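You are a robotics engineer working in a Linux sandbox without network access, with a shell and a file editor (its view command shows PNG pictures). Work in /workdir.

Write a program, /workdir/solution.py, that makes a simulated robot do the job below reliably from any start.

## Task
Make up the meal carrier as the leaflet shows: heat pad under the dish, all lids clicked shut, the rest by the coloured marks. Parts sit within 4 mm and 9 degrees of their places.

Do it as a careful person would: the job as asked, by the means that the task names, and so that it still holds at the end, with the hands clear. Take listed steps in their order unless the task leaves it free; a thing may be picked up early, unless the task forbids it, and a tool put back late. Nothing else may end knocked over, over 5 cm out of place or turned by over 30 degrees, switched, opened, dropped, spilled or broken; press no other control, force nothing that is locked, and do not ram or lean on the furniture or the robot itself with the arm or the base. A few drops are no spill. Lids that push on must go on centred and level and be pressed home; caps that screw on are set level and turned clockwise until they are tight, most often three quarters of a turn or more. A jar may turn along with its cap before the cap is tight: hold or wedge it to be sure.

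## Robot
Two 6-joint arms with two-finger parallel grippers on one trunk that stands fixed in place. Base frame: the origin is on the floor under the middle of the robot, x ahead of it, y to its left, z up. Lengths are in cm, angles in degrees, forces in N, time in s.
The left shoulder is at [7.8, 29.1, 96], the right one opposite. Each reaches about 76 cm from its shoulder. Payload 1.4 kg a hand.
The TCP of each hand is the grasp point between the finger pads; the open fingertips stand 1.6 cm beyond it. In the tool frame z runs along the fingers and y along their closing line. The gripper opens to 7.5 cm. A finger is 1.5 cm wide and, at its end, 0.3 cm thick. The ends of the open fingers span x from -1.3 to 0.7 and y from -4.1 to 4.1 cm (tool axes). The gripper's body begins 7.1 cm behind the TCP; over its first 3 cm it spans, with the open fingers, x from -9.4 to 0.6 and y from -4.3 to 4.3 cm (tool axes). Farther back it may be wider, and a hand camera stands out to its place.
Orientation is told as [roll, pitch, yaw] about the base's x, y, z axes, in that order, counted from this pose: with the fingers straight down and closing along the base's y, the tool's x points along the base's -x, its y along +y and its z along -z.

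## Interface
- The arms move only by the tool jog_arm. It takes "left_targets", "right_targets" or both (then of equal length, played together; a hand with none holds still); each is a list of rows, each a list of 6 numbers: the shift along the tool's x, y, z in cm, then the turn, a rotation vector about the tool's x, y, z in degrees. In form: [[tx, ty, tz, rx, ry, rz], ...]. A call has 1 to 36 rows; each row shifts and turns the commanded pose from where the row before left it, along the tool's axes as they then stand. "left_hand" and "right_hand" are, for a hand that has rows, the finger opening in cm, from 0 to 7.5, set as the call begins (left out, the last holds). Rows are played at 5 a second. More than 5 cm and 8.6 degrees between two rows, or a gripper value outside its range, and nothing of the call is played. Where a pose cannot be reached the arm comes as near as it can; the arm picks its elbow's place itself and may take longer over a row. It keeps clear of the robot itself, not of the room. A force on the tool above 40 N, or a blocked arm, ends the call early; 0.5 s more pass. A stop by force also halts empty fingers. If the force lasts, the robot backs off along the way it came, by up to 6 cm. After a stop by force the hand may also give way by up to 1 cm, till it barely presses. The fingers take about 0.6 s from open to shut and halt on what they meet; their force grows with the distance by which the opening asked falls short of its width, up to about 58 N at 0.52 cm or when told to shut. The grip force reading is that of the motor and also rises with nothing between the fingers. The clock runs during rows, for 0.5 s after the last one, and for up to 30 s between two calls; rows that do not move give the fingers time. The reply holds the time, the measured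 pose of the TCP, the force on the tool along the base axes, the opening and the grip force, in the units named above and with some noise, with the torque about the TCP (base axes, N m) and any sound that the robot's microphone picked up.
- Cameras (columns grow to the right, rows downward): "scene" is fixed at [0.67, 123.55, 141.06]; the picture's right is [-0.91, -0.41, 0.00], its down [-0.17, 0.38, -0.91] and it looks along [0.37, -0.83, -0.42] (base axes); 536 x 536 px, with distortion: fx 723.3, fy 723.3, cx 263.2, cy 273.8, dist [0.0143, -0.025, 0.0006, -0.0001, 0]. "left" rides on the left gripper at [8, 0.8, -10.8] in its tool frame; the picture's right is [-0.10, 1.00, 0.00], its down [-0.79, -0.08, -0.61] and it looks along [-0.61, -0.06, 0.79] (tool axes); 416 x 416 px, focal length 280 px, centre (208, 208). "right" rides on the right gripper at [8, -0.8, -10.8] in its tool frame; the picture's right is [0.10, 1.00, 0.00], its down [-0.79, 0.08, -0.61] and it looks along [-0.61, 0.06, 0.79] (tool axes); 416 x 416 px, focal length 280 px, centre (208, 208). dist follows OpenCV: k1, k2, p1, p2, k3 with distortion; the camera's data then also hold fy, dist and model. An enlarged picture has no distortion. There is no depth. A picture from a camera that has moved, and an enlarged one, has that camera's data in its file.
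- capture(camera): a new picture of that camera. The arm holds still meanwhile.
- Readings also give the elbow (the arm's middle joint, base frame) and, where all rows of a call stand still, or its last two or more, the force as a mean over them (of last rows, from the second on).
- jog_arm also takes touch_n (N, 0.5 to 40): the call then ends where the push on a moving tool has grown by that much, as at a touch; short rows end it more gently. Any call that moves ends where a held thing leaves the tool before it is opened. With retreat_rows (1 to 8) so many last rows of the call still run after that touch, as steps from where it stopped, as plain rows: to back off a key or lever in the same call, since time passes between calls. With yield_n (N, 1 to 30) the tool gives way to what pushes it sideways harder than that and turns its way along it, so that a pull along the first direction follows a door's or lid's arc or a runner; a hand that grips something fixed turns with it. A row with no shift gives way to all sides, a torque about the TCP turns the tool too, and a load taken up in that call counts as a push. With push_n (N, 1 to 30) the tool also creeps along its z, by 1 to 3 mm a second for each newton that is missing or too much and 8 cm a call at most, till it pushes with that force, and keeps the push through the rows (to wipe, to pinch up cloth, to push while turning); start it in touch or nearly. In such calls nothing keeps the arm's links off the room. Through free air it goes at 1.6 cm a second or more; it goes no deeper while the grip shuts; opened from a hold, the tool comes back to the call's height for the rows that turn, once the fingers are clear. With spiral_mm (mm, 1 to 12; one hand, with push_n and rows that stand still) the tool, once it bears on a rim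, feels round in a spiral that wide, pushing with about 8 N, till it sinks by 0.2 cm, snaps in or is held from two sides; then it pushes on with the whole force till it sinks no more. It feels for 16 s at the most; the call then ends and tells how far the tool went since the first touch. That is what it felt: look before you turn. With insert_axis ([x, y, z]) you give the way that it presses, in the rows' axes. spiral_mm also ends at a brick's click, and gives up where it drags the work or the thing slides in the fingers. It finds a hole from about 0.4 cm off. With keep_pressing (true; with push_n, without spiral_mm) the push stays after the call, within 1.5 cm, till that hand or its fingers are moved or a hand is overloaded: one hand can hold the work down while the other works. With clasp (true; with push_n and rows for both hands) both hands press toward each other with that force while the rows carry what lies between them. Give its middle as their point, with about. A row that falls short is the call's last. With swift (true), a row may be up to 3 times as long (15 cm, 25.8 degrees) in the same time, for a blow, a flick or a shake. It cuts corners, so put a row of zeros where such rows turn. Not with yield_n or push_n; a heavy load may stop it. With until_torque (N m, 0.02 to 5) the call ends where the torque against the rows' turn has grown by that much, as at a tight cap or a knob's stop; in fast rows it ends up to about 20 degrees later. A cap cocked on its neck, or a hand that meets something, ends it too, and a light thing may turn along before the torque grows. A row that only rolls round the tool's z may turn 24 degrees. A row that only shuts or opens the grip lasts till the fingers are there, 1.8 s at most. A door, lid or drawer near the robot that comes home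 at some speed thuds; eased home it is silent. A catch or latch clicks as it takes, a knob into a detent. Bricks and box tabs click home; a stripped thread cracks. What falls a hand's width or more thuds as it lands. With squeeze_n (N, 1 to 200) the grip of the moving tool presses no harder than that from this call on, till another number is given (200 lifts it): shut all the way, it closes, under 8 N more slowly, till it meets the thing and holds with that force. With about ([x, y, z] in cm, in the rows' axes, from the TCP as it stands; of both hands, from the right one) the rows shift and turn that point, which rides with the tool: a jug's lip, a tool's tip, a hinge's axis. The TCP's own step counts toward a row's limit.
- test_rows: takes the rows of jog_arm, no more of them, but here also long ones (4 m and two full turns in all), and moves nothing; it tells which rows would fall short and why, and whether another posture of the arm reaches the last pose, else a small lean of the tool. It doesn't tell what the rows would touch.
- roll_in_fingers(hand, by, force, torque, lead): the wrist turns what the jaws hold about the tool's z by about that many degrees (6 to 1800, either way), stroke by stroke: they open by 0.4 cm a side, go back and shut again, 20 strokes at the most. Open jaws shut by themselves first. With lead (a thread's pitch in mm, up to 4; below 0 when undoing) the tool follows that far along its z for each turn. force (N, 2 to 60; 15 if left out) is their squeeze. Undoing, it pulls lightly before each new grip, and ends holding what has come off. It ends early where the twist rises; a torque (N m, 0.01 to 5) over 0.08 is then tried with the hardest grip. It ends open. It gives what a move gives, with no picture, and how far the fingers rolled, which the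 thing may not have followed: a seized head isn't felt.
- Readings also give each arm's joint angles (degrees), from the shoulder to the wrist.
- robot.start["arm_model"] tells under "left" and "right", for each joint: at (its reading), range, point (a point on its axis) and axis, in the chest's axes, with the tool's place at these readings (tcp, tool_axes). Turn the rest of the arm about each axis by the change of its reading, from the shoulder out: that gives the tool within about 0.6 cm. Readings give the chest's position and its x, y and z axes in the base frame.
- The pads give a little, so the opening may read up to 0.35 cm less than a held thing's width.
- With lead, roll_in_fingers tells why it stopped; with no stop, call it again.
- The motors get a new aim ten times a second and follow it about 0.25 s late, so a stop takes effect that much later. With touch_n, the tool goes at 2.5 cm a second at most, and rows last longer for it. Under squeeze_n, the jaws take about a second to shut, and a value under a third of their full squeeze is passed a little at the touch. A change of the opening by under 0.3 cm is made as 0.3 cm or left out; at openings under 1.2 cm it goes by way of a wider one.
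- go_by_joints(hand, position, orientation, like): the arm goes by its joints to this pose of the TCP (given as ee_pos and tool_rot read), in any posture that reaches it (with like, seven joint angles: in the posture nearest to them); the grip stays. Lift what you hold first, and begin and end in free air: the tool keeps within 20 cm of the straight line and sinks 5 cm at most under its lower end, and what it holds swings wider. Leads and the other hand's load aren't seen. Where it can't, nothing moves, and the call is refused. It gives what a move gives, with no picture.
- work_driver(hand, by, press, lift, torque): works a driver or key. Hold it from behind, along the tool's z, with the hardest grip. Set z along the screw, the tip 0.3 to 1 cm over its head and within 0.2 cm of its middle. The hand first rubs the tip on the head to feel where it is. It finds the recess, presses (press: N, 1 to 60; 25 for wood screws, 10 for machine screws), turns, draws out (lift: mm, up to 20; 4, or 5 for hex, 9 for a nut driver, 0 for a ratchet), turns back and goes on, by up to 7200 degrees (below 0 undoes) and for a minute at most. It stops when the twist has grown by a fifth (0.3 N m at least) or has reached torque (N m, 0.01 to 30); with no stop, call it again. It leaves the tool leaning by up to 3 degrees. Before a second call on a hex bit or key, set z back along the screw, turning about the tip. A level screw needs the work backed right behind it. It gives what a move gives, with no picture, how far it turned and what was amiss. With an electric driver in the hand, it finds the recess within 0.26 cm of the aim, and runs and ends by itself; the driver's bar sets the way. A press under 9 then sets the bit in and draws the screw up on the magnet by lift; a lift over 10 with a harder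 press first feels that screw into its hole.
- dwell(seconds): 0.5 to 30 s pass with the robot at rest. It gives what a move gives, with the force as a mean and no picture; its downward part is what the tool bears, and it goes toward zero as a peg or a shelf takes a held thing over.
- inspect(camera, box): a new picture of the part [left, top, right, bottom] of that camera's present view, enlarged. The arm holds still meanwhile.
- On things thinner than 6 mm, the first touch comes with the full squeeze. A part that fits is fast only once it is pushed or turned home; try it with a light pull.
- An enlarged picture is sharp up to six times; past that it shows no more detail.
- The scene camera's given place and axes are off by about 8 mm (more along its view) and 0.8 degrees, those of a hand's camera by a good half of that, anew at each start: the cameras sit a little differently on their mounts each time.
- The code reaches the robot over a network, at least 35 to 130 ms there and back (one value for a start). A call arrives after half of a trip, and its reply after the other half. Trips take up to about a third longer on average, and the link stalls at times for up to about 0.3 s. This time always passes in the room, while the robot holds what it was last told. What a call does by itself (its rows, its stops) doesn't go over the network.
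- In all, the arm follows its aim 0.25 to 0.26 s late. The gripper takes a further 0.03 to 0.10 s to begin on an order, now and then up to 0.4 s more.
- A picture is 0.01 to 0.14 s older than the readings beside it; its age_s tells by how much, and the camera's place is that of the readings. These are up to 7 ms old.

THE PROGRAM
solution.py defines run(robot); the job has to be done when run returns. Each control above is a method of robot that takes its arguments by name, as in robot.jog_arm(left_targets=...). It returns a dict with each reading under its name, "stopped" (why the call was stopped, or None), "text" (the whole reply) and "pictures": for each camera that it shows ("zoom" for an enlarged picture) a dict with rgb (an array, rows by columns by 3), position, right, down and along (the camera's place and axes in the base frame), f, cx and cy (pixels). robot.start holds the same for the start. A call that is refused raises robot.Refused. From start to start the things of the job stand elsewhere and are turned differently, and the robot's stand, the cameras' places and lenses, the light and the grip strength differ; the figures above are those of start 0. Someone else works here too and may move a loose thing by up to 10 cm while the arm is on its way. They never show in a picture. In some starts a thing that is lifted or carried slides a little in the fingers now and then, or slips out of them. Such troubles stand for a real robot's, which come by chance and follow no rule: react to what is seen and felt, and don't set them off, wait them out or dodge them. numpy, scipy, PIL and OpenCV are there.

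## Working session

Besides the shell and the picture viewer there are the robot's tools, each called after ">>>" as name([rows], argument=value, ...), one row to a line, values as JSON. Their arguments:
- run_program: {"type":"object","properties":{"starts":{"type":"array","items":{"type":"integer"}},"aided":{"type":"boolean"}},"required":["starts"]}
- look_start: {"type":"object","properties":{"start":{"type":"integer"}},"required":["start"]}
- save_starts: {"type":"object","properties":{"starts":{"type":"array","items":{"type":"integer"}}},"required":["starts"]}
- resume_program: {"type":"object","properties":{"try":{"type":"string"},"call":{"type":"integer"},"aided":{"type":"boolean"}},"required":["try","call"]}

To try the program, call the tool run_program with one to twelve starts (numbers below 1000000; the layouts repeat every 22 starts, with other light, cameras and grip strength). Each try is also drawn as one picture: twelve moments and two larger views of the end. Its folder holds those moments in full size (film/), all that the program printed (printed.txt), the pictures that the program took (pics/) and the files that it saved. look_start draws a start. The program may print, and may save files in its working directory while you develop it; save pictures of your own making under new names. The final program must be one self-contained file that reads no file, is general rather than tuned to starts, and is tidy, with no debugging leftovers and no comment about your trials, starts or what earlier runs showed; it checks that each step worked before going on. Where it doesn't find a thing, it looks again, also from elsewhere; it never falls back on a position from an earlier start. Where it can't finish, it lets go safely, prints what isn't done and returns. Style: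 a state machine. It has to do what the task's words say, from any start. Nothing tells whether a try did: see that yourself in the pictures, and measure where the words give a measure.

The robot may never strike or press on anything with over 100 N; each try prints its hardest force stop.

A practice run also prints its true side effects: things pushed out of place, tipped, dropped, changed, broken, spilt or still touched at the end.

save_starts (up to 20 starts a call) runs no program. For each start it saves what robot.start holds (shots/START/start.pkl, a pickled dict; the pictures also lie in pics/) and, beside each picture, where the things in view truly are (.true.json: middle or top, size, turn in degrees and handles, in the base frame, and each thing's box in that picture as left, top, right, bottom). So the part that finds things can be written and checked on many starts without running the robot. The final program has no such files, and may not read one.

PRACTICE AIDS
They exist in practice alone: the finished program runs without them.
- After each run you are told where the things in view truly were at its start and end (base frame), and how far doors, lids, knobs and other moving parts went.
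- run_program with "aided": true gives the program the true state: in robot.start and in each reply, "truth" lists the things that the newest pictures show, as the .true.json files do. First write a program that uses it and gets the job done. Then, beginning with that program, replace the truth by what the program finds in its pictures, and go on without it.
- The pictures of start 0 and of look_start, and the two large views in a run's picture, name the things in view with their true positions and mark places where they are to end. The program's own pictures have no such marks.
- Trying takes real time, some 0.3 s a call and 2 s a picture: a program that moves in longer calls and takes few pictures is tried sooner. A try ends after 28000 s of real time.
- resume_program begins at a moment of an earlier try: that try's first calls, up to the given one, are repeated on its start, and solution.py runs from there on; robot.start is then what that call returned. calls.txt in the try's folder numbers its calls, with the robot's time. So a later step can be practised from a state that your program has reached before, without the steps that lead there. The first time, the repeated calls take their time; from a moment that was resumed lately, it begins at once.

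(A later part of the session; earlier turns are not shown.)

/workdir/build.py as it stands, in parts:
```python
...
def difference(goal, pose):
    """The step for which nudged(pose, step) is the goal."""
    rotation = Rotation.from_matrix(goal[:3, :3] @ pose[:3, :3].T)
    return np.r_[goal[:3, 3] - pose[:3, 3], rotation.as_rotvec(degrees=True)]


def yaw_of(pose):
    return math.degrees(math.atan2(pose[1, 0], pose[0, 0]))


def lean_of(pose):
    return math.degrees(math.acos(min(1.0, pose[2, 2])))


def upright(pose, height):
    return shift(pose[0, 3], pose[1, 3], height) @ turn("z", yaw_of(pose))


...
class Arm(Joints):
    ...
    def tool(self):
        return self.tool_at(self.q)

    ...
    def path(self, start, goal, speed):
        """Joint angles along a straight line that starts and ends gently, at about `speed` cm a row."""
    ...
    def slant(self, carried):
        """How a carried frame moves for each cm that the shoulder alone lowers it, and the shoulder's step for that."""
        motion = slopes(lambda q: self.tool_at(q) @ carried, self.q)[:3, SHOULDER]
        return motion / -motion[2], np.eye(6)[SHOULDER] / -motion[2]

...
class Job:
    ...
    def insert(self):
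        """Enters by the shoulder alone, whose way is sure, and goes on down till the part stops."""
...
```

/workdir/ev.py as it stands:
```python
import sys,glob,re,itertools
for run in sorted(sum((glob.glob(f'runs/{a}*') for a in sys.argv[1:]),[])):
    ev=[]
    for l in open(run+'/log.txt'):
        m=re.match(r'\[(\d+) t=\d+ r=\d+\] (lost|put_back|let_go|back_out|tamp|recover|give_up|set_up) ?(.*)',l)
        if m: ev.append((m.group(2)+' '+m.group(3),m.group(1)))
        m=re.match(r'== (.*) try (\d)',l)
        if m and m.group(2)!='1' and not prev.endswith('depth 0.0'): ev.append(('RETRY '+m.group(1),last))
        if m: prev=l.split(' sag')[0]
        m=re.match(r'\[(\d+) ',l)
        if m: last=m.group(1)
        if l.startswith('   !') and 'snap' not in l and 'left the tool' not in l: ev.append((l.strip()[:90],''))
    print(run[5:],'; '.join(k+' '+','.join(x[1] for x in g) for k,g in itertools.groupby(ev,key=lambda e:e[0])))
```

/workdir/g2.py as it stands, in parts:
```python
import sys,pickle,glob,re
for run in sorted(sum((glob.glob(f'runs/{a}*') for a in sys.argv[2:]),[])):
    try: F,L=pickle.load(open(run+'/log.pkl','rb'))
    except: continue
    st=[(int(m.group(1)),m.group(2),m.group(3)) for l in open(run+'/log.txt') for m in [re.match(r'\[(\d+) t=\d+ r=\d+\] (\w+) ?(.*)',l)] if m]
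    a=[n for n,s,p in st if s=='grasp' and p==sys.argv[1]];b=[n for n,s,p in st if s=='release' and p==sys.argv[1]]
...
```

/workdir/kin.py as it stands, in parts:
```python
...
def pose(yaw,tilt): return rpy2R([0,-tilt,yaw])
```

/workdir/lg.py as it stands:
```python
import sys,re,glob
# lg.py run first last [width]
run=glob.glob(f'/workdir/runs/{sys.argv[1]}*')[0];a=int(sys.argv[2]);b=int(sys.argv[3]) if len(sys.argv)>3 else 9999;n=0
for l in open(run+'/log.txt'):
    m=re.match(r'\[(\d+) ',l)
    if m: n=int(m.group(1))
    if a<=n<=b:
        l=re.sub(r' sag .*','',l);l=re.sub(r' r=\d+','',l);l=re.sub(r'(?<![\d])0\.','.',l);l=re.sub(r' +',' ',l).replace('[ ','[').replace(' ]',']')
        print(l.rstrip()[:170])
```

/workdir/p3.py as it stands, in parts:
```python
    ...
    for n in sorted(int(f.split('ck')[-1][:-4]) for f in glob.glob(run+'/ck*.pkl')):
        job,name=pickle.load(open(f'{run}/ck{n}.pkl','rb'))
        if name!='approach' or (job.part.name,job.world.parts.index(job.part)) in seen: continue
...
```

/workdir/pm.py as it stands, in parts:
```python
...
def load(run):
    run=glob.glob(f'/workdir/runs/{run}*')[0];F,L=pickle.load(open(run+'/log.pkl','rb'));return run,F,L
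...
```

>>> run_program(starts=[31,23,29,44,32,33,34,35,36,37,38,48])

```text
start 31: the program ran to its end; ended at 1394 s after 731 calls; force stops 0; side effects: none; picture: runs/032_start31/film.png
truly, at the start (base frame, cm): meal carrier middle [48.2, 8.9, 77.8], turned -91.0 degrees; heat pad middle [60.3, 36.6, 77.2], turned -91.0 degrees; dinner dish middle [39.6, 37.0, 78.7], turned -91.0 degrees; finger roll middle [58.7, 49.0, 78.4], turned -91.0 degrees; easy grip fork middle [43.3, 51.7, 77.4], turned -1.0 degrees; easy grip spoon middle [43.2, 46.5, 77.4], turned -1.0 degrees; soup pot middle [45.4, -24.1, 78.9], turned -91.0 degrees; pea pot middle [45.3, -32.4, 78.9], turned -91.0 degrees; custard pot middle [45.5, -15.8, 78.9], turned -91.0 degrees; feeding cup middle [53.6, -32.5, 80.4], turned -91.0 degrees; drinking straw middle [61.0, -33.3, 83.1], turned -91.0 degrees; butter portion middle [53.0, -15.2, 77.3], turned -91.0 degrees; jam portion middle [59.8, -15.3, 77.3], turned -91.0 degrees; little salt pot middle [56.9, -19.4, 78.6], turned -91.0 degrees; little pepper pot middle [61.0, -22.5, 78.6], turned -91.0 degrees; dish lid middle [50.9, 36.9, 77.8], turned -91.0 degrees
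truly, at the end (base frame, cm): meal carrier middle [48.2, 8.9, 77.8], turned -91.0 degrees; heat pad middle [47.4, 19.3, 77.4], turned 89.0 degrees; dinner dish middle [47.5, 19.3, 80.5], turned -91.0 degrees; finger roll middle [47.5, 8.1, 80.4], turned -90.0 degrees; easy grip fork middle [38.5, 17.7, 79.8], turned -91.0 degrees; easy grip spoon middle [38.4, 0.0, 79.8], turned -91.0 degrees; soup pot middle [57.1, 22.4, 79.9], turned -58.0 degrees; pea pot middle [57.2, 14.1, 79.9], turned -31.0 degrees; custard pot middle [57.1, 5.9, 79.9], turned -62.0 degrees; feeding cup middle [57.0, -3.7, 81.0], turned -56.0 degrees; drinking straw middle [57.0, -3.7, 84.3], turned -51.0 degrees; butter portion middle [49.8, 0.6, 79.7], turned -100.0 degrees; jam portion middle [44.3, 0.8, 79.7], turned -91.0 degrees; little salt pot middle [51.0, -5.8, 80.2], turned -93.0 degrees; little pepper pot middle [47.3, -5.8, 80.2], turned -69.0 degrees; diet peg middle [43.2, -5.9, 79.7], turned -53.0 degrees
END 731 1393.7 1489 tries 11211211111111111111 not done 0 []

start 23: the program ran to its end; ended at 1130 s after 618 calls; force stops 0; side effects: none; picture: runs/032_start23/film.png
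truly, at the start (base frame, cm): meal carrier middle [48.2, 16.0, 77.8], turned -91.0 degrees; heat pad middle [60.3, 43.7, 77.2], turned -91.0 degrees; dinner dish middle [39.6, 44.1, 78.7], turned -91.0 degrees; finger roll middle [58.7, 56.1, 78.4], turned -91.0 degrees; easy grip fork middle [43.2, 58.8, 77.4], turned -1.0 degrees; easy grip spoon middle [43.2, 53.6, 77.4], turned -1.0 degrees; soup pot middle [45.4, -17.0, 78.9], turned -91.0 degrees; pea pot middle [45.3, -25.3, 78.9], turned -91.0 degrees; custard pot middle [45.5, -8.7, 78.9], turned -91.0 degrees; feeding cup middle [53.6, -25.4, 80.4], turned -91.0 degrees; drinking straw middle [61.0, -26.2, 83.1], turned -91.0 degrees; butter portion middle [53.0, -8.1, 77.3], turned -91.0 degrees; jam portion middle [59.8, -8.2, 77.3], turned -91.0 degrees; little salt pot middle [56.9, -12.3, 78.6], turned -91.0 degrees; little pepper pot middle [61.0, -15.4, 78.6], turned -91.0 degrees; diet peg middle [61.1, -20.7, 78.3], turned -91.0 degrees
truly, at the end (base frame, cm): meal carrier middle [48.2, 16.0, 77.8], turned -91.0 degrees; dinner dish middle [47.5, 26.1, 80.5], turned -91.0 degrees; finger roll middle [47.4, 15.4, 80.4], turned -91.0 degrees; easy grip fork middle [38.7, 24.7, 79.8], turned -90.0 degrees; easy grip spoon middle [38.4, 7.2, 79.8], turned -91.0 degrees; soup pot middle [57.3, 29.5, 79.9], turned -35.0 degrees; pea pot middle [57.2, 21.1, 79.9], turned -20.0 degrees; custard pot middle [57.1, 13.1, 79.9], turned -66.0 degrees; feeding cup middle [57.0, 3.4, 81.0], turned -65.0 degrees; drinking straw middle [56.9, 3.5, 84.2], turned -63.0 degrees; butter portion middle [50.1, 7.7, 79.7], turned -79.0 degrees; jam portion middle [44.4, 7.9, 79.7], turned -75.0 degrees; little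 salt pot middle [51.1, 1.3, 80.2], turned -103.0 degrees; little pepper pot middle [47.1, 1.2, 80.2], turned -61.0 degrees; diet peg middle [43.3, 1.3, 79.7], turned -51.0 degrees; dish lid middle [47.5, 26.1, 83.6], turned 89.0 degrees
END 618 1130.3 1245 tries 11111211111111111111 not done 0 []

start 29: the program ran to its end; ended at 1277 s after 751 calls; force stops 0; side effects: none; picture: runs/032_start29/film.png
truly, at the start (base frame, cm): meal carrier middle [48.2, 8.9, 77.8], turned -91.0 degrees; heat pad middle [60.3, 36.6, 77.2], turned -91.0 degrees; dinner dish middle [39.6, 37.0, 78.7], turned -91.0 degrees; finger roll middle [58.7, 49.0, 78.4], turned -91.0 degrees; easy grip fork middle [43.3, 51.7, 77.4], turned -1.0 degrees; easy grip spoon middle [43.2, 46.5, 77.4], turned -1.0 degrees; soup pot middle [45.4, -24.1, 78.9], turned -91.0 degrees; pea pot middle [45.3, -32.4, 78.9], turned -91.0 degrees; custard pot middle [45.5, -15.8, 78.9], turned -91.0 degrees; feeding cup middle [53.6, -32.5, 80.4], turned -91.0 degrees; drinking straw middle [61.0, -33.3, 83.1], turned -91.0 degrees; butter portion middle [53.0, -15.2, 77.3], turned -91.0 degrees; jam portion middle [59.8, -15.3, 77.3], turned -91.0 degrees; little salt pot middle [56.9, -19.4, 78.6], turned -91.0 degrees; little pepper pot middle [61.0, -22.5, 78.6], turned -91.0 degrees; diet peg middle [61.1, -27.8, 78.3], turned -91.0 degrees
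truly, at the end (base frame, cm): meal carrier middle [48.2, 8.9, 77.8], turned -91.0 degrees; dinner dish middle [47.5, 19.2, 80.5], turned -91.0 degrees; finger roll middle [47.4, 8.2, 80.4], turned -90.0 degrees; easy grip fork middle [38.7, 17.8, 79.8], turned -90.0 degrees; easy grip spoon middle [38.6, 0.1, 79.8], turned -90.0 degrees; soup pot middle [57.4, 22.3, 79.9], turned -39.0 degrees; pea pot middle [57.2, 14.1, 79.9], turned -46.0 degrees; custard pot middle [57.1, 6.0, 79.9], turned -64.0 degrees; feeding cup middle [57.0, -3.6, 81.0], turned -68.0 degrees; drinking straw middle [56.9, -3.7, 84.2], turned -58.0 degrees; butter portion middle [50.1, 0.7, 79.7], turned -100.0 degrees; jam portion middle [44.4, 0.9, 79.7], turned -106.0 degrees; little salt pot middle [51.2, -5.9, 80.2], turned -100.0 degrees; little pepper pot middle [47.2, -5.8, 80.2], turned -74.0 degrees; diet peg middle [43.2, -5.8, 79.7], turned -98.0 degrees; dish lid middle [47.5, 19.2, 83.6], turned 90.0 degrees
END 751 1277.3 1406 tries 11111221111211111111 not done 0 []

start 44: the program ran to its end; ended at 1378 s after 813 calls; force stops 0; side effects: none; picture: runs/032_start44/film.png
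truly, at the start (base frame, cm): meal carrier middle [51.8, 5.4, 77.8], turned -91.0 degrees; heat pad middle [64.5, 34.6, 77.2], turned -88.0 degrees; dinner dish middle [43.8, 33.9, 78.7], turned -88.0 degrees; finger roll middle [62.3, 46.9, 78.4], turned -88.0 degrees; easy grip fork middle [46.7, 48.7, 77.4], turned 2.0 degrees; easy grip spoon middle [46.9, 43.5, 77.4], turned 2.0 degrees; soup pot middle [48.9, -27.6, 78.9], turned -91.0 degrees; pea pot middle [48.8, -35.9, 78.9], turned -91.0 degrees; custard pot middle [49.0, -19.3, 78.9], turned -91.0 degrees; feeding cup middle [57.1, -36.0, 80.4], turned -91.0 degrees; drinking straw middle [64.5, -36.8, 83.1], turned -91.0 degrees; butter portion middle [56.5, -18.7, 77.3], turned -91.0 degrees; jam portion middle [63.3, -18.8, 77.3], turned -91.0 degrees; little salt pot middle [60.4, -23.0, 78.6], turned -91.0 degrees; little pepper pot middle [64.6, -26.0, 78.6], turned -91.0 degrees; diet peg middle [64.6, -31.3, 78.3], turned -91.0 degrees
truly, at the end (base frame, cm): meal carrier middle [51.8, 5.4, 77.8], turned -91.0 degrees; dinner dish middle [51.1, 15.7, 80.5], turned -91.0 degrees; finger roll middle [50.9, 4.6, 80.4], turned -90.0 degrees; easy grip fork middle [42.5, 14.0, 79.8], turned -91.0 degrees; easy grip spoon middle [42.0, -3.6, 79.8], turned -91.0 degrees; soup pot middle [60.9, 18.7, 79.9], turned -29.0 degrees; pea pot middle [60.8, 10.5, 79.9], turned -46.0 degrees; custard pot middle [60.6, 2.3, 79.9], turned -55.0 degrees; feeding cup middle [60.5, -7.2, 81.0], turned -58.0 degrees; drinking straw middle [60.4, -7.2, 84.3], turned -51.0 degrees; butter portion middle [53.4, -3.0, 79.7], turned -99.0 degrees; jam portion middle [48.0, -2.7, 79.7], turned -89.0 degrees;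 little salt pot middle [54.6, -9.3, 80.2], turned -105.0 degrees; little pepper pot middle [50.9, -9.3, 80.2], turned -67.0 degrees; diet peg middle [46.8, -9.3, 79.7], turned -63.0 degrees; dish lid middle [51.1, 15.7, 83.6], turned 89.0 degrees
END 813 1377.7 1546 tries 21111221111111111111 not done 0 []

start 32: the program ran to its end; ended at 1267 s after 703 calls; force stops 0; side effects: none; picture: runs/032_start32/film.png
truly, at the start (base frame, cm): meal carrier middle [51.8, 5.4, 77.8], turned -91.0 degrees; heat pad middle [63.8, 33.1, 77.2], turned -91.0 degrees; dinner dish middle [43.1, 33.5, 78.7], turned -91.0 degrees; finger roll middle [62.2, 45.5, 78.4], turned -91.0 degrees; easy grip fork middle [46.8, 48.2, 77.4], turned -1.0 degrees; easy grip spoon middle [46.7, 43.0, 77.4], turned -1.0 degrees; soup pot middle [48.9, -27.6, 78.9], turned -91.0 degrees; pea pot middle [48.8, -35.9, 78.9], turned -91.0 degrees; custard pot middle [49.0, -19.3, 78.9], turned -91.0 degrees; feeding cup middle [57.1, -36.0, 80.4], turned -91.0 degrees; drinking straw middle [64.5, -36.8, 83.1], turned -91.0 degrees; butter portion middle [56.5, -18.7, 77.3], turned -91.0 degrees; jam portion middle [63.3, -18.8, 77.3], turned -91.0 degrees; little salt pot middle [60.4, -22.9, 78.6], turned -91.0 degrees; little pepper pot middle [64.6, -26.0, 78.6], turned -91.0 degrees; diet peg middle [64.6, -31.3, 78.3], turned -91.0 degrees
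truly, at the end (base frame, cm): meal carrier middle [51.8, 5.4, 77.8], turned -91.0 degrees; dinner dish middle [51.1, 15.7, 80.5], turned -91.0 degrees; finger roll middle [50.8, 4.7, 80.4], turned -90.0 degrees; easy grip fork middle [41.9, 14.3, 79.8], turned -90.0 degrees; easy grip spoon middle [41.8, -3.3, 79.8], turned -91.0 degrees; soup pot middle [60.7, 18.7, 79.9], turned -32.0 degrees; pea pot middle [60.8, 10.6, 79.9], turned -33.0 degrees; custard pot middle [60.7, 2.4, 79.9], turned -128.0 degrees; feeding cup middle [60.5, -7.1, 81.0], turned -62.0 degrees; drinking straw middle [60.4, -7.2, 84.3], turned -73.0 degrees; butter portion middle [53.6, -2.8, 79.7], turned -95.0 degrees; jam portion middle [47.9, -2.7, 79.7], turned -102.0 degrees; little salt pot middle [54.7, -9.4, 80.2], turned -96.0 degrees; little pepper pot middle [50.8, -9.4, 80.2], turned -71.0 degrees; diet peg middle [46.9, -9.3, 79.7], turned -66.0 degrees; dish lid middle [51.1, 15.7, 83.6], turned 89.0 degrees
END 703 1267.0 1393 tries 11112221111111211111 not done 0 []

start 33: the program ran to its end; ended at 1187 s after 665 calls; force stops 0; side effects: none; picture: runs/032_start33/film.png
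truly, at the start (base frame, cm): meal carrier middle [48.2, 8.9, 77.8], turned -91.0 degrees; heat pad middle [60.3, 36.6, 77.2], turned -91.0 degrees; dinner dish middle [39.6, 37.1, 78.7], turned -91.0 degrees; finger roll middle [58.7, 49.0, 78.4], turned -91.0 degrees; easy grip fork middle [43.2, 51.7, 77.4], turned -1.0 degrees; easy grip spoon middle [43.2, 46.5, 77.4], turned -1.0 degrees; soup pot middle [45.4, -24.1, 78.9], turned -91.0 degrees; pea pot middle [45.3, -32.4, 78.9], turned -91.0 degrees; custard pot middle [45.5, -15.8, 78.9], turned -91.0 degrees; feeding cup middle [53.6, -32.5, 80.4], turned -91.0 degrees; drinking straw middle [61.0, -33.2, 83.1], turned -91.0 degrees; butter portion middle [53.0, -15.2, 77.3], turned -91.0 degrees; jam portion middle [59.8, -15.2, 77.3], turned -91.0 degrees; little salt pot middle [56.9, -19.4, 78.6], turned -91.0 degrees; little pepper pot middle [61.0, -22.4, 78.6], turned -91.0 degrees; diet peg middle [61.1, -27.7, 78.3], turned -91.0 degrees
truly, at the end (base frame, cm): meal carrier middle [48.2, 8.9, 77.8], turned -91.0 degrees; heat pad middle [47.2, 19.2, 77.4], turned 89.0 degrees; dinner dish middle [47.5, 19.1, 80.5], turned -91.0 degrees; finger roll middle [47.3, 8.2, 80.4], turned -91.0 degrees; easy grip fork middle [38.5, 17.7, 79.8], turned -91.0 degrees; easy grip spoon middle [38.5, 0.2, 79.8], turned -90.0 degrees; soup pot middle [57.3, 22.2, 79.9], turned -54.0 degrees; pea pot middle [57.2, 14.1, 79.9], turned -43.0 degrees; custard pot middle [57.1, 5.9, 79.9], turned -68.0 degrees; feeding cup middle [57.0, -3.6, 81.0], turned -56.0 degrees; drinking straw middle [57.0, -3.6, 84.2], turned -61.0 degrees; butter portion middle [50.1, 0.7, 79.7], turned -86.0 degrees; jam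 portion middle [44.4, 0.8, 79.7], turned -107.0 degrees; little salt pot middle [51.1, -5.9, 80.2], turned -103.0 degrees; little pepper pot middle [47.3, -5.8, 80.2], turned -71.0 degrees; diet peg middle [43.2, -5.9, 79.7], turned -71.0 degrees
END 665 1187.4 1323 tries 11111211111111111111 not done 0 []

start 34: the program ran to its end; ended at 1467 s after 843 calls; force stops 0; side effects: none; picture: runs/032_start34/film.png
truly, at the start (base frame, cm): meal carrier middle [51.8, 5.4, 77.8], turned -91.0 degrees; heat pad middle [63.8, 33.1, 77.2], turned -91.0 degrees; dinner dish middle [43.1, 33.5, 78.7], turned -91.0 degrees; finger roll middle [62.2, 45.5, 78.4], turned -91.0 degrees; easy grip fork middle [46.8, 48.2, 77.4], turned -1.0 degrees; easy grip spoon middle [46.7, 43.0, 77.4], turned -1.0 degrees; soup pot middle [48.9, -27.6, 78.9], turned -91.0 degrees; pea pot middle [48.8, -35.9, 78.9], turned -91.0 degrees; custard pot middle [49.0, -19.3, 78.9], turned -91.0 degrees; feeding cup middle [57.1, -36.0, 80.4], turned -91.0 degrees; drinking straw middle [64.5, -36.8, 83.1], turned -91.0 degrees; butter portion middle [56.5, -18.7, 77.3], turned -91.0 degrees; jam portion middle [63.3, -18.8, 77.3], turned -91.0 degrees; little salt pot middle [60.4, -22.9, 78.6], turned -91.0 degrees; little pepper pot middle [64.6, -26.0, 78.6], turned -91.0 degrees; diet peg middle [64.6, -31.3, 78.3], turned -91.0 degrees
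truly, at the end (base frame, cm): meal carrier middle [51.8, 5.4, 77.8], turned -91.0 degrees; dinner dish middle [51.0, 15.8, 80.5], turned -91.0 degrees; finger roll middle [50.8, 4.8, 80.4], turned -90.0 degrees; easy grip fork middle [42.2, 14.2, 79.8], turned -90.0 degrees; easy grip spoon middle [41.9, -3.4, 79.8], turned -91.0 degrees; soup pot middle [60.9, 18.8, 79.9], turned -30.0 degrees; pea pot middle [60.8, 10.5, 79.9], turned -37.0 degrees; custard pot middle [60.5, 2.5, 79.9], turned -86.0 degrees; feeding cup middle [60.3, -7.2, 81.0], turned -65.0 degrees; drinking straw middle [60.2, -7.3, 84.3], turned -57.0 degrees; butter portion middle [53.5, -2.7, 79.7], turned -98.0 degrees; jam portion middle [47.9, -2.7, 79.7], turned -87.0 degrees; little salt pot middle [54.6, -9.3, 80.2], turned -101.0 degrees; little pepper pot middle [50.8, -9.3, 80.2], turned -68.0 degrees; diet peg middle [46.7, -9.3, 79.7], turned -70.0 degrees; dish lid middle [51.0, 15.8, 83.6], turned 89.0 degrees
END 843 1466.5 1600 tries 12112221111111211111 not done 0 []

start 35: the program ran to its end; ended at 1247 s after 704 calls; force stops 0; side effects: none; picture: runs/032_start35/film.png
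truly, at the start (base frame, cm): meal carrier middle [48.2, 8.9, 77.8], turned -91.0 degrees; heat pad middle [60.3, 36.6, 77.2], turned -91.0 degrees; dinner dish middle [39.6, 37.1, 78.7], turned -91.0 degrees; finger roll middle [58.7, 49.0, 78.4], turned -91.0 degrees; easy grip fork middle [43.2, 51.7, 77.4], turned -1.0 degrees; easy grip spoon middle [43.2, 46.5, 77.4], turned -1.0 degrees; soup pot middle [45.4, -24.1, 78.9], turned -91.0 degrees; pea pot middle [45.3, -32.4, 78.9], turned -91.0 degrees; custard pot middle [45.5, -15.8, 78.9], turned -91.0 degrees; feeding cup middle [53.6, -32.5, 80.4], turned -91.0 degrees; drinking straw middle [61.0, -33.2, 83.1], turned -91.0 degrees; butter portion middle [53.0, -15.2, 77.3], turned -91.0 degrees; jam portion middle [59.8, -15.2, 77.3], turned -91.0 degrees; little salt pot middle [56.9, -19.4, 78.6], turned -91.0 degrees; little pepper pot middle [61.0, -22.4, 78.6], turned -91.0 degrees; diet peg middle [61.1, -27.7, 78.3], turned -91.0 degrees
truly, at the end (base frame, cm): meal carrier middle [48.3, 8.9, 77.8], turned -91.0 degrees; dinner dish middle [47.6, 19.1, 80.5], turned -91.0 degrees; finger roll middle [47.5, 8.2, 80.4], turned -90.0 degrees; easy grip fork middle [38.6, 17.9, 79.8], turned -90.0 degrees; easy grip spoon middle [38.5, 0.1, 79.8], turned -90.0 degrees; soup pot middle [57.2, 22.4, 79.9], turned -49.0 degrees; pea pot middle [57.2, 14.2, 79.9], turned -35.0 degrees; custard pot middle [57.2, 5.9, 79.9], turned -61.0 degrees; feeding cup middle [57.1, -3.7, 81.0], turned -59.0 degrees; drinking straw middle [57.1, -3.7, 84.2], turned -58.0 degrees; butter portion middle [50.0, 0.8, 79.7], turned -106.0 degrees; jam portion middle [44.5, 0.9, 79.7], turned -76.0 degrees;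 little salt pot middle [51.2, -5.9, 80.2], turned -103.0 degrees; little pepper pot middle [47.4, -5.8, 80.2], turned -80.0 degrees; diet peg middle [43.3, -5.7, 79.7], turned -110.0 degrees; dish lid middle [47.6, 19.1, 83.6], turned 90.0 degrees
END 704 1247.0 1376 tries 11121221111111111111 not done 0 []

start 36: the program ran to its end; ended at 1245 s after 731 calls; force stops 0; side effects: none; picture: runs/032_start36/film.png
truly, at the start (base frame, cm): meal carrier middle [51.8, 5.4, 77.8], turned -91.0 degrees; heat pad middle [63.8, 33.1, 77.2], turned -91.0 degrees; dinner dish middle [43.1, 33.5, 78.7], turned -91.0 degrees; finger roll middle [62.2, 45.5, 78.4], turned -91.0 degrees; easy grip fork middle [46.8, 48.2, 77.4], turned -1.0 degrees; easy grip spoon middle [46.7, 43.0, 77.4], turned -1.0 degrees; soup pot middle [48.9, -27.6, 78.9], turned -91.0 degrees; pea pot middle [48.8, -35.9, 78.9], turned -91.0 degrees; custard pot middle [49.0, -19.3, 78.9], turned -91.0 degrees; feeding cup middle [57.1, -36.0, 80.4], turned -91.0 degrees; drinking straw middle [64.5, -36.8, 83.1], turned -91.0 degrees; butter portion middle [56.5, -18.7, 77.3], turned -91.0 degrees; jam portion middle [63.3, -18.8, 77.3], turned -91.0 degrees; little salt pot middle [60.4, -22.9, 78.6], turned -91.0 degrees; little pepper pot middle [64.6, -26.0, 78.6], turned -91.0 degrees; diet peg middle [64.6, -31.3, 78.3], turned -91.0 degrees
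truly, at the end (base frame, cm): meal carrier middle [51.8, 5.4, 77.8], turned -91.0 degrees; dinner dish middle [51.0, 15.7, 80.5], turned -91.0 degrees; finger roll middle [51.0, 4.4, 80.4], turned -89.0 degrees; easy grip fork middle [42.0, 14.4, 79.8], turned -90.0 degrees; easy grip spoon middle [42.0, -3.4, 79.8], turned -91.0 degrees; soup pot middle [60.9, 18.7, 79.9], turned -33.0 degrees; pea pot middle [60.8, 10.5, 79.9], turned -31.0 degrees; custard pot middle [60.7, 2.5, 79.9], turned -80.0 degrees; feeding cup middle [60.5, -7.2, 81.0], turned -66.0 degrees; drinking straw middle [60.5, -7.2, 84.2], turned -67.0 degrees; butter portion middle [53.5, -2.9, 79.7], turned -101.0 degrees; jam portion middle [48.0, -2.7, 79.7], turned -99.0 degrees; little salt pot middle [54.7, -9.5, 80.2], turned -93.0 degrees; little pepper pot middle [50.8, -9.4, 80.2], turned -66.0 degrees; diet peg middle [46.8, -9.3, 79.7], turned -60.0 degrees; dish lid middle [51.0, 15.7, 83.6], turned 89.0 degrees
END 731 1245.1 1437 tries 11111221121111111111 not done 0 []

start 37: the program ran to its end; ended at 1219 s after 663 calls; force stops 0; side effects: none; picture: runs/032_start37/film.png
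truly, at the start (base frame, cm): meal carrier middle [48.2, 8.9, 77.8], turned -91.0 degrees; heat pad middle [60.3, 36.6, 77.2], turned -91.0 degrees; dinner dish middle [39.6, 37.1, 78.7], turned -91.0 degrees; finger roll middle [58.7, 49.0, 78.4], turned -91.0 degrees; easy grip fork middle [43.2, 51.7, 77.4], turned -1.0 degrees; easy grip spoon middle [43.2, 46.5, 77.4], turned -1.0 degrees; soup pot middle [45.4, -24.1, 78.9], turned -91.0 degrees; pea pot middle [45.3, -32.4, 78.9], turned -91.0 degrees; custard pot middle [45.5, -15.8, 78.9], turned -91.0 degrees; feeding cup middle [53.6, -32.5, 80.4], turned -91.0 degrees; drinking straw middle [61.0, -33.2, 83.1], turned -91.0 degrees; butter portion middle [53.0, -15.2, 77.3], turned -91.0 degrees; jam portion middle [59.8, -15.2, 77.3], turned -91.0 degrees; little salt pot middle [56.9, -19.4, 78.6], turned -91.0 degrees; little pepper pot middle [61.0, -22.4, 78.6], turned -91.0 degrees; diet peg middle [61.1, -27.7, 78.3], turned -91.0 degrees
truly, at the end (base frame, cm): meal carrier middle [48.3, 8.9, 77.8], turned -91.0 degrees; dinner dish middle [47.5, 19.1, 80.5], turned -91.0 degrees; finger roll middle [47.2, 8.1, 80.4], turned -90.0 degrees; easy grip fork middle [38.7, 17.7, 79.8], turned -90.0 degrees; easy grip spoon middle [38.5, 0.1, 79.8], turned -90.0 degrees; soup pot middle [57.3, 22.3, 79.9], turned -121.0 degrees; pea pot middle [57.3, 14.1, 79.9], turned -38.0 degrees; custard pot middle [57.2, 6.1, 79.9], turned -88.0 degrees; feeding cup middle [57.1, -3.6, 81.0], turned -59.0 degrees; drinking straw middle [57.1, -3.5, 84.2], turned -59.0 degrees; butter portion middle [50.1, 0.8, 79.7], turned -81.0 degrees; jam portion middle [44.5, 0.8, 79.7], turned -99.0 degrees;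 little salt pot middle [51.2, -5.8, 80.2], turned -91.0 degrees; little pepper pot middle [47.4, -5.9, 80.2], turned -64.0 degrees; diet peg middle [43.4, -5.8, 79.7], turned -64.0 degrees; dish lid middle [47.5, 19.1, 83.6], turned 90.0 degrees
END 663 1218.7 1319 tries 11112211111111111111 not done 0 []

start 38: the program ran to its end; ended at 1149 s after 661 calls; force stops 0; side effects: none; picture: runs/032_start38/film.png
truly, at the start (base frame, cm): meal carrier middle [51.8, 5.4, 77.8], turned -91.0 degrees; heat pad middle [63.8, 33.1, 77.2], turned -91.0 degrees; dinner dish middle [43.1, 33.5, 78.7], turned -91.0 degrees; finger roll middle [62.3, 45.5, 78.4], turned -91.0 degrees; easy grip fork middle [46.8, 48.2, 77.4], turned -1.0 degrees; easy grip spoon middle [46.7, 43.0, 77.4], turned -1.0 degrees; soup pot middle [48.9, -27.6, 78.9], turned -91.0 degrees; pea pot middle [48.8, -35.9, 78.9], turned -91.0 degrees; custard pot middle [49.0, -19.3, 78.9], turned -91.0 degrees; feeding cup middle [57.1, -36.0, 80.4], turned -91.0 degrees; drinking straw middle [64.5, -36.8, 83.1], turned -91.0 degrees; butter portion middle [56.5, -18.7, 77.3], turned -91.0 degrees; jam portion middle [63.3, -18.8, 77.3], turned -91.0 degrees; little salt pot middle [60.4, -23.0, 78.6], turned -91.0 degrees; little pepper pot middle [64.6, -26.0, 78.6], turned -91.0 degrees; diet peg middle [64.6, -31.3, 78.3], turned -91.0 degrees
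truly, at the end (base frame, cm): meal carrier middle [51.8, 5.4, 77.8], turned -91.0 degrees; dinner dish middle [51.0, 15.7, 80.5], turned -90.0 degrees; finger roll middle [50.9, 4.7, 80.4], turned -91.0 degrees; easy grip fork middle [42.0, 14.2, 79.8], turned -90.0 degrees; easy grip spoon middle [42.2, -3.5, 79.8], turned -90.0 degrees; soup pot middle [60.9, 18.8, 79.9], turned -38.0 degrees; pea pot middle [60.8, 10.5, 79.9], turned -37.0 degrees; custard pot middle [60.6, 2.3, 79.9], turned -47.0 degrees; feeding cup middle [60.4, -7.3, 81.0], turned -66.0 degrees; drinking straw middle [60.3, -7.3, 84.3], turned -62.0 degrees; butter portion middle [53.6, -2.9, 79.7], turned -95.0 degrees; jam portion middle [47.8, -2.9, 79.7], turned -95.0 degrees; little salt pot middle [54.5, -9.5, 80.2], turned -101.0 degrees; little pepper pot middle [50.8, -9.4, 80.2], turned -62.0 degrees; diet peg middle [46.9, -9.3, 79.7], turned -72.0 degrees; dish lid middle [51.0, 15.7, 83.6], turned 90.0 degrees
END 661 1149.3 1282 tries 11111221111111111111 not done 0 []

start 48: the program ran to its end; ended at 1118 s after 615 calls; force stops 0; side effects: none; picture: runs/032_start48/film.png
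truly, at the start (base frame, cm): meal carrier middle [48.2, 16.0, 77.8], turned -91.0 degrees; heat pad middle [60.3, 43.7, 77.2], turned -91.0 degrees; dinner dish middle [39.6, 44.1, 78.7], turned -91.0 degrees; finger roll middle [58.7, 56.1, 78.4], turned -91.0 degrees; easy grip fork middle [43.2, 58.8, 77.4], turned -1.0 degrees; easy grip spoon middle [43.2, 53.6, 77.4], turned -1.0 degrees; soup pot middle [45.4, -17.0, 78.9], turned -91.0 degrees; pea pot middle [45.3, -25.3, 78.9], turned -91.0 degrees; custard pot middle [45.5, -8.7, 78.9], turned -91.0 degrees; feeding cup middle [53.6, -25.4, 80.4], turned -91.0 degrees; drinking straw middle [61.0, -26.2, 83.1], turned -91.0 degrees; butter portion middle [53.0, -8.1, 77.3], turned -91.0 degrees; jam portion middle [59.8, -8.2, 77.3], turned -91.0 degrees; little salt pot middle [56.9, -12.3, 78.6], turned -91.0 degrees; little pepper pot middle [61.0, -15.4, 78.6], turned -91.0 degrees; diet peg middle [61.1, -20.7, 78.3], turned -91.0 degrees
truly, at the end (base frame, cm): meal carrier middle [48.2, 16.0, 77.8], turned -91.0 degrees; dinner dish middle [47.5, 26.2, 80.5], turned -91.0 degrees; finger roll middle [47.2, 15.2, 80.4], turned -90.0 degrees; easy grip fork middle [38.5, 24.9, 79.8], turned -90.0 degrees; easy grip spoon middle [38.3, 7.2, 79.8], turned -91.0 degrees; soup pot middle [57.3, 29.3, 79.9], turned -39.0 degrees; pea pot middle [57.2, 21.3, 79.9], turned -40.0 degrees; custard pot middle [57.2, 13.0, 79.9], turned -64.0 degrees; feeding cup middle [57.0, 3.5, 81.0], turned -56.0 degrees; drinking straw middle [57.0, 3.4, 84.2], turned -66.0 degrees; butter portion middle [50.1, 7.7, 79.7], turned -66.0 degrees; jam portion middle [44.4, 8.0, 79.7], turned -92.0 degrees; little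 salt pot middle [51.2, 1.2, 80.2], turned -96.0 degrees; little pepper pot middle [47.3, 1.3, 80.2], turned -66.0 degrees; diet peg middle [43.2, 1.2, 79.7], turned -52.0 degrees; dish lid middle [47.5, 26.2, 83.6], turned 89.0 degrees
END 615 1118.0 1261 tries 11111211121111111111 not done 0 []
```

```bash
cd /workdir && python3 ev.py 032 | cut -c1-330; python3 q12.py 032 | tail -6; python3 lg.py 032_start44 752 800 | cut -c1-140
```

```text
032_start23 
032_start29 back_out custard pot 210; back_out snap lid 373,394,440; RETRY straw 488
032_start31 back_out dish lid 141,153,164,173,184,194; put_back dish lid 195; let_go dish lid 199; lost dish lid 201; RETRY dish lid 201; back_out snap lid 406,418,481; back_out salt 661
032_start32 RETRY custard pot 167; back_out soup pot 304; recover roll 542; back_out roll 543; let_go roll 544; lost roll 546; RETRY roll 546
032_start33 back_out cup lid 289,305
032_start34 recover dish 98; back_out dish 99; let_go dish 100; lost dish 102; RETRY dish 102; back_out dish lid 161,174; recover custard pot 233; back_out custard pot 234; let_go custard pot 235; lost custard pot 237; RETRY custard pot 237; back_out snap lid 439,457,470; back_out straw 552; recover roll 632; back_out roll 633; 
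032_start35 back_out dish lid 136; lost cup 158; RETRY cup 158
032_start36 back_out heat pad 89; back_out dish lid 147; back_out cup 185; back_out snap lid 405,421,434
032_start37 recover custard pot 198; back_out custard pot 199; let_go custard pot 200; lost custard pot 202; RETRY custard pot 202
032_start38 
032_start44 recover heat pad 77; back_out heat pad 78; let_go heat pad 79; lost heat pad 81; RETRY heat pad 81; back_out dish lid 157,167,183,198,214; back_out soup pot 384; back_out snap lid 486,498,537,550
032_start48 lost snap lid 319; RETRY snap lid 319
49 45 h 2.8 calls 5 backouts 0 cup lid right start35
49 46 h 3.2 calls 10 backouts 0 roll left start34
50 44 h 2.2 calls 7 backouts 0 soup pot left start36
50 45 h 2.6 calls 4 backouts 0 roll left start36
50 44 h 3.2 calls 3 backouts 0 cup right start34
50 46 h 2.6 calls 4 backouts 1 dish lid left start36
[754 t=1271] approach spoon
 fit@756 spoon 84/84 d [-.06 .04 .05 .01 -.01 .27] at [-5.41 38.22 -3.08] lean .0
[756 t=1275] grasp spoon
 settle 0 calls [.11 .04 .08] -> [.07 .03 .08 .11 -.25 -.13]
[759 t=1280] lift spoon
 fit@761 spoon 49/49 d [-.03 -. .01 .01 .09 -.06] at [-5.47 38.11 -.47] lean .1
[761 t=1282] carry spoon
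[762 t=1290] aim spoon
 fit@763 spoon 99/112 d [-. .04 -.05 -.83 -.89 -.3] at [-9.57 -8.7 2.36] lean .8
 settle 1 calls [-.13 -.1 -2.36] -> [.01 -.14 -.49 .12 .25 .17]
 fit@766 spoon 96/108 d [-.06 -. .03 -.42 3.86 .17] at [-9.61 -8.86 .56] lean 3.6
 settle 4 calls [-.09 .06 -.56] -> [-.03 -.02 -.46 -.03 .12 -.01]
[771 t=1300] insert spoon
 creep from [-.08 .09 .8] to [-.06 -.19 .36] z -.74 F [4. -2. 1.]
[773 t=1304] release spoon
 rise 2.85 -> [.04 -.07 3.06] F [2. -2. -.] w 3.33
[775 t=1307] check spoon
 fit@776 spoon 121/143 d [.04 -.23 .01 -.04 .07 -.16] at [-9.66 -9.03 -.79] lean .1
== fork try 1 left cost 2.06 tilt 10 twist 0 lean 0 depth .8
[777 t=1307] approach fork
 fit@779 fork 80/84 d [-.06 -.05 .06 .02 .01 .2] at [-5.64 43.42 -3.14] lean .1
[779 t=1314] grasp fork
 settle 0 calls [-.02 .08 -.12] -> [.02 .1 -.12 -.02 .42 .02]
[782 t=1319] lift fork
 fit@784 fork 51/51 d [-.07 -. .11 .13 -.29 -.1] at [-5.65 43.27 -.53] lean .3
[784 t=1322] carry fork
[785 t=1329] aim fork
 fit@786 fork 111/115 d [.01 -.01 .01 -2.25 -1.43 -.29] at [-9.87 8.7 2.37] lean 2.4
 settle 1 calls [.17 .1 -2.37] -> [-.12 -.02 -.5 .25 .26 .03]
 fit@789 carrier 58/103 d [.01 .03 -.05 -.02 .03 .]
 fit@789 fork 107/116 d [.02 .02 -. .07 -1.44 .02] at [-9.33 8.65 .55] lean 1.8
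 settle 3 calls [-.37 .15 -.55] -> [-.03 .02 -.58 .06 1.65 .14]
[793 t=1336] insert fork
 creep from [-.15 .03 .77] to [.26 -.12 .33] z -.77 F [-. 1. -1.]
[795 t=1339] release fork
 rise 2.85 -> [.22 -.14 3.23] F [-1. 1. -.] w 3.33
[797 t=1343] check fork
 fit@798 fork 140/158 d [.26 -.19 .04 .2 -.05 .27] at [-9.44 8.61 -.76] lean .2
[799 t=1343] review
 fit@801 carrier 255/279 d [-.11 -.21 -. -.04 .1 -.34]Traceback (most recent call last):
  File "/workdir/q12.py", line 23, in <module>
    m=(A[:,0]>=a)&(A[:,0]<b);print(a,b,m.sum(),'h',np.percentile(A[m,2],[0,10,50,90,100]),'calls',A[m,3].mean().round(1),'bo',(A[m,4]>0).mean().round(2))
                                                   ~~~~~~~~~~~~~^^^^^^^^^^^^^^^^^^^^^^^^^
    return _quantile_unchecked(
        a, q, axis, out, overwrite_input, method, keepdims, weights)
    return _ureduce(a,
                    func=_quantile_ureduce_func,
    ...<5 lines>...
                    overwrite_input=overwrite_input,
                    method=method)
    r = func(a, **kwargs)
    result = _quantile(arr,
                       quantiles=q,
    ...<2 lines>...
                       out=out,
                       weights=wgt)
    slices_having_nans = np.isnan(arr[-1, ...])
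                                  ~~~^^^^^^^^^
IndexError: index -1 is out of bounds for axis 0 with size 0
```

```bash
cd /workdir && f(){ python3 lg.py $@ | grep -v "carry\|rise\|carrier\|aim \|insert " | cut -c1-125; echo; }; f 032_start44 476 512; f 032_start36 395 447;  f 032_start34 430 484
```

```text
 creep from [.03 -.03 .8] to [.09 -.03 .61] z 2.45 F [-6. 2. .]
 creep from [.09 -.03 .76] to [.11 -.07 .69] z 2.38 F [-2. 3. .]
[486 t=849] back_out snap lid
 fit@489 snap lid 101/147 d [-.15 .03 .06 1.48 6.47 .34] at [8.76 5.24 5.38] lean 6.4
 fit@489 pea pot 110/161 d [-.03 .04 .03 -.07 -.06 -.21] at [8.99 5.19 -2.28] lean .6
 settle 1 calls [.1 .21 -2.61] -> [.02 .01 -.53 .05 .2 .04]
 fit@492 snap lid 55/71 d [. -.11 -.01 -.27 .05 .37] at [9.02 5.27 3.31] lean .8
 fit@492 pea pot 19/29 d [.01 . -. .01 .01 .05] at [9. 5.19 -2.28] lean .5
 settle 1 calls [-.15 .18 -.54] -> [.03 .03 -.48 .16 .07 -.44]
 creep from [-.03 -.05 .8] to [.25 -.1 .76] z 2.75 F [-2. -. 1.]
[498 t=866] back_out snap lid
 fit@501 snap lid 115/160 d [-.14 .13 . -.27 .4 -.47] at [8.73 5.16 4.97] lean .7
 fit@501 pea pot 115/155 d [-.02 .03 .02 .01 -.12 .25] at [8.98 5.22 -2.26] lean .6
 settle 1 calls [.13 .16 -2.21] -> [.03 .03 -.45 .09 .16 -.07]
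 fit@504 snap lid 119/167 d [.04 .04 . .26 -.32 .25] at [8.96 5.3 3.26] lean .8
 fit@504 pea pot 39/49 d [. . . -.06 .02 -.01] at [8.99 5.22 -2.26] lean .6
 settle 0 calls [-.1 .03 -.49] -> [.01 -.02 -.49 -.23 .5 -.35]
 creep from [-.11 .06 .71] to [.07 -.02 .4] z 2.17 F [-3. 2. -1.]
 creep from [.07 -.02 .4] to [.06 -.02 .39] z 2.16 F [-2. 1. 1.]
[508 t=880] press snap lid
 ! 509 None ['heard: snap']
[509 t=885] release snap lid
[511 t=888] check snap lid
 fit@512 snap lid 180/223 d [.06 -.09 .03 -.06 -.32 .25] at [8.92 5.25 2.09] lean .8
== snap lid try 1 left cost 1.55 tilt 35 twist 0 lean 0 depth .7

 fit@396 snap lid 127/148 d [.19 -.06 -.09 -.3 -.47 -.41] at [9.12 5.24 5.29] lean .5
 fit@396 pea pot 101/138 d [.04 -.01 -. -. -.03 .09] at [8.94 5.37 -2.27] lean .1
 settle 1 calls [-.17 .14 -2.56] -> [-.02 .01 -.37 .03 -.07 -.16]
 fit@399 snap lid 137/147 d [-.05 .03 .03 .06 .03 .2] at [9.07 5.42 3.12] lean .1
 fit@399 pea pot 19/25 d [.01 -.01 -.01 -.03 -.01 -.05] at [8.95 5.36 -2.28] lean .1
 settle 1 calls [-.12 -.05 -.4] -> [.04 .01 -.42 .09 -.06 .25]
 creep from [-.04 -.06 .8] to [.04 -.06 .76] z 2.68 F [1. 1. 2.]
[405 t=716] back_out snap lid
 fit@408 snap lid 118/148 d [.09 -.05 -.05 .03 .51 .18] at [8.89 5.31 4.97] lean 1.0
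 fit@408 pea pot 90/123 d [.05 -.04 . -.05 -.03 .16] at [9. 5.32 -2.27] lean .2
 settle 6 calls [.07 .14 -2.23] -> [.02 -. -.23 .02 -.19 .26]
 fit@416 snap lid 134/141 d [-.08 .03 .04 .04 .16 -.01] at [8.98 5.47 3.01] lean .4
 fit@416 pea pot 13/17 d [. . -. -.01 . .01] at [9. 5.32 -2.27] lean .2
 settle 0 calls [-.02 -.02 -.27] -> [.04 -.04 -.27 .01 -.34 .36]
 creep from [-.06 .08 .8] to [.07 -.06 .66] z 2.69 F [-2. 1. .]
[421 t=737] back_out snap lid
 fit@424 snap lid 122/147 d [.01 . -.01 .05 .66 -.1] at [9. 5.44 5.48] lean .6
 fit@424 pea pot 109/141 d [-.03 -. .01 -.04 -.02 .13] at [8.97 5.32 -2.26] lean .2
 settle 1 calls [-.12 -.05 -2.74] -> [.04 .02 -.47 .14 -.05 .1]
 fit@427 snap lid 132/148 d [-.04 .01 .02 .18 -.12 -.38] at [8.95 5.33 3.26] lean .2
 fit@427 pea pot 28/33 d [.05 -.03 .01 -.03 .02 -.06] at [9.03 5.28 -2.25] lean .3
 settle 2 calls [-.02 .03 -.5] -> [. -.03 -.6 . .58 .38]
 creep from [-.02 . .8] to [.03 -.01 .78] z 2.69 F [-3. 2. .]
[434 t=755] back_out snap lid
 fit@437 snap lid 129/146 d [. .01 -.01 .16 .74 -.15] at [9.1 5.21 5.55] lean .3
 fit@437 pea pot 117/149 d [-.05 .01 -.01 -.05 .05 .09] at [8.97 5.3 -2.26] lean .3
 settle 2 calls [-.24 .1 -2.83] -> [-.07 .08 -.41 .26 .31 .12]
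 fit@441 snap lid 127/145 d [-.01 . .01 -.23 -.06 .13] at [9.05 5.17 3.15] lean .7
 fit@441 pea pot 23/29 d [. .01 . -.02 .03 -.04] at [8.98 5.31 -2.26] lean .3
 settle 4 calls [-.18 .15 -.42] -> [.01 -.01 -.4 .07 .34 .01]
 creep from [-.11 .04 .67] to [.07 -.03 .48] z 2.21 F [-4. 1. -.]
 creep from [.07 -.03 .48] to [.1 -.06 .48] z 2.21 F [3. -. 2.]

 creep from [.15 -.05 .8] to [.41 -.06 .79] z 2.83 F [. 2. 1.]
[439 t=792] back_out snap lid
 fit@442 snap lid 110/140 d [-.03 -.07 .01 .48 -.04 .16] at [8.75 5.29 5.17] lean .3
 fit@442 pea pot 115/160 d [-.02 .05 .01 -.09 -.04 -.07] at [8.9 5.21 -2.24] lean .5
 settle 2 calls [.12 .11 -2.42] -> [.06 -.05 -.62 -.09 -.1 -.79]
 fit@446 snap lid 106/144 d [.02 .06 -.01 -.03 .04 -.27] at [8.98 5.46 3.42] lean .4
 fit@446 pea pot 44/63 d [.03 -.02 -.01 -.08 .03 -.05] at [8.93 5.2 -2.24] lean .6
 settle 6 calls [-.09 -.08 -.66] -> [-.04 .01 -.55 .15 -.45 .31]
 creep from [.07 . .8] to [.31 .04 .67] z 2.69 F [-3. 1. 1.]
[457 t=816] back_out snap lid
 fit@460 snap lid 90/120 d [-.09 -.05 -.12 -.18 6.88 -.23] at [8.96 5.4 5.35] lean 6.3
 fit@460 pea pot 119/160 d [.02 .06 .01 -.03 -.07 -.07] at [8.95 5.25 -2.24] lean .6
 settle 1 calls [-.06 -.09 -2.59] -> [.07 .12 -.22 .03 -.36 .09]
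 fit@463 snap lid 80/109 d [-.05 .15 .19 -.23 -2.15 -.38] at [8.86 5.33 3.13] lean 2.2
 fit@463 pea pot 21/33 d [.08 -.04 .01 .02 .05 -.05] at [9.03 5.22 -2.23] lean .6
 settle 3 calls [.13 -.06 -.37] -> [-.03 .01 -.64 -.45 2.62 1.9]
[470 t=834] back_out snap lid
 fit@473 snap lid 98/125 d [.15 -.12 -.1 .36 .37 .38] at [9.23 5.12 5.48] lean .6
 fit@473 pea pot 120/157 d [-.05 .03 -.01 .05 -.07 -.09] at [8.98 5.25 -2.24] lean .6
 settle 2 calls [-.41 .06 -2.73] -> [.01 -.04 -.45 -.01 .36 .06]
 fit@477 snap lid 87/118 d [.07 -.06 -. -.39 -.41 .54] at [9.01 5.03 3.23] lean 1.3
 fit@477 pea pot 51/63 d [.03 -.01 .01 -.14 .01 -.17] at [9.01 5.24 -2.23] lean .7
 settle 1 calls [-.15 .14 -.47] -> [-.02 .01 -.46 -.21 .74 -.29]
 creep from [.04 -.02 .8] to [.08 .1 .26] z 2.21 F [-1. 1. -.]
 creep from [.08 .1 .46] to [.07 .06 .41] z 2.17 F [. . .]
[484 t=854] press snap lid
 ! 485 None ['heard: snap']
```

```bash
cd /workdir && cat > q13.py <<'E'
import sys,pickle,glob,numpy as np,re
sys.path.insert(0,'/workdir')
import harness
from build import *
import matplotlib
E
python3 -c "import matplotlib" 2>&1 | tail -1
cat > q13.py <<'E'
import sys,pickle,glob,numpy as np,re
sys.path.insert(0,'/workdir')
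import harness
from build import *
np.set_printoptions(precision=2,suppress=True,linewidth=220)
rows=[]
for run in sorted(sum((glob.glob(f'runs/{a}*') for a in sys.argv[1:]),[])):
    st=[(int(m.group(1)),m.group(2),m.group(3)) for l in open(run+'/log.txt') for m in [re.match(r'\[(\d+) t=\d+ r=\d+\] (\w+) ?(.*)',l)] if m]
    ck=lambda n:pickle.load(open(f'{run}/ck{n}.pkl','rb'))
    for i,(n,s,p) in enumerate(st):
        if s=='insert' and 'lid' in p:
            job,name=ck(n);arm=job.arm
            if name!='insert' or not job.transfer.depth: continue
            k=job.world.parts.index(job.part);P=arm.tool@job.held;host=job.part.host.pose@job.part.seat
            h=P[2,3]-host[2,3]-job.transfer.entry;at=P[:3,3]+h*arm.slant(job.held)[0]
            ok=st[i+1][1]=='press'
            j=next((j for j in range(i,len(st)) if st[j][1]=='press'),None)
            if j is None: continue
            jb,_=ck(st[j+1][0]);pressed=(jb.arm.tool@jb.held)[:3,3] if jb.held is not None else jb.part.pose[:3,3]
            jb,_=ck(st[j+3][0]);final=jb.world.parts[k].pose
            rows.append(dict(run=run[5:],n=n,k=k,hand=arm.hand,ok=ok,at=at[:2],host=host[:2,3],final=final[:2,3],pressed=pressed[:2],lean=difference(P,upright(P,0))[3:5],yaw=math.remainder(yaw_of(P)-yaw_of(final),180),hyaw=math.remainder(yaw_of(host)-yaw_of(final),180),slant=arm.slant(job.held)[0][:2],tilt=180-lean_of(arm.tool)))
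pickle.dump(rows,open('q13.pkl','wb'))
for k in sorted({r['k'] for r in rows}):
  for hand in('left','right'):
    R=[r for r in rows if r['k']==k and r['hand']==hand]
    if not R: continue
    S=[r for r in R if r['ok']];F=[r for r in R if not r['ok']];f=lambda R,a,b:np.array([r[a]-r[b] for r in R]).reshape(-1,2)
    ms=lambda A:f'{A.mean(0)}±{A.std(0)}' if len(A) else ''
    print(k,hand,len(S),len(F),'at-final ok',ms(f(S,'at','final')),'fail',ms(f(F,'at','final')),'| host-final',ms(f(S,'host','final')),'pressed-final',ms(f(S,'pressed','final')),'slant',np.mean([r['slant'] for r in R],0))
E
python3 q13.py 027 032 2>&1 | sed 's/ 0\./ ./g; s/\[0\./[./g; s/-0\./-./g'
```

```text
ModuleNotFoundError: No module named 'matplotlib'
2 left 23 24 at-final ok [.01 .04]±[.06 .06] fail [ .1  -.11]±[.11 .12] | host-final [.   .03]±[.05 .08] pressed-final [-.02  .02]±[.07 .05] slant [-.28  .08]
7 right 23 5 at-final ok [-.07 -.03]±[.09 .07] fail [-.02  .04]±[.05 .1 ] | host-final [-.06 -.02]±[.08 .06] pressed-final [.08 .  ]±[.04 .06] slant [-.16 -.09]
8 left 4 0 at-final ok [-.15  .  ]±[.04 .04] fail  | host-final [-.14  .  ]±[.06 .04] pressed-final [-.01 -.04]±[.02 .04] slant [-.24  .08]
8 right 19 10 at-final ok [-.06  .01]±[.1  .09] fail [-.1   .02]±[.15 .11] | host-final [-.06 -.02]±[.08 .08] pressed-final [.08 .06]±[.04 .06] slant [-.17 -.13]
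9 left 23 11 at-final ok [-.03  .01]±[.09 .07] fail [.02 .08]±[.08 .1 ] | host-final [-.01 -.  ]±[.09 .07] pressed-final [-.01  .  ]±[.05 .05] slant [-.23  .08]
10 left 23 3 at-final ok [-.06  .04]±[.09 .06] fail [-.01  .08]±[.19 .2 ] | host-final [-.04  .04]±[.1  .07] pressed-final [-.03  .  ]±[.06 .05] slant [-.25  .04]
```

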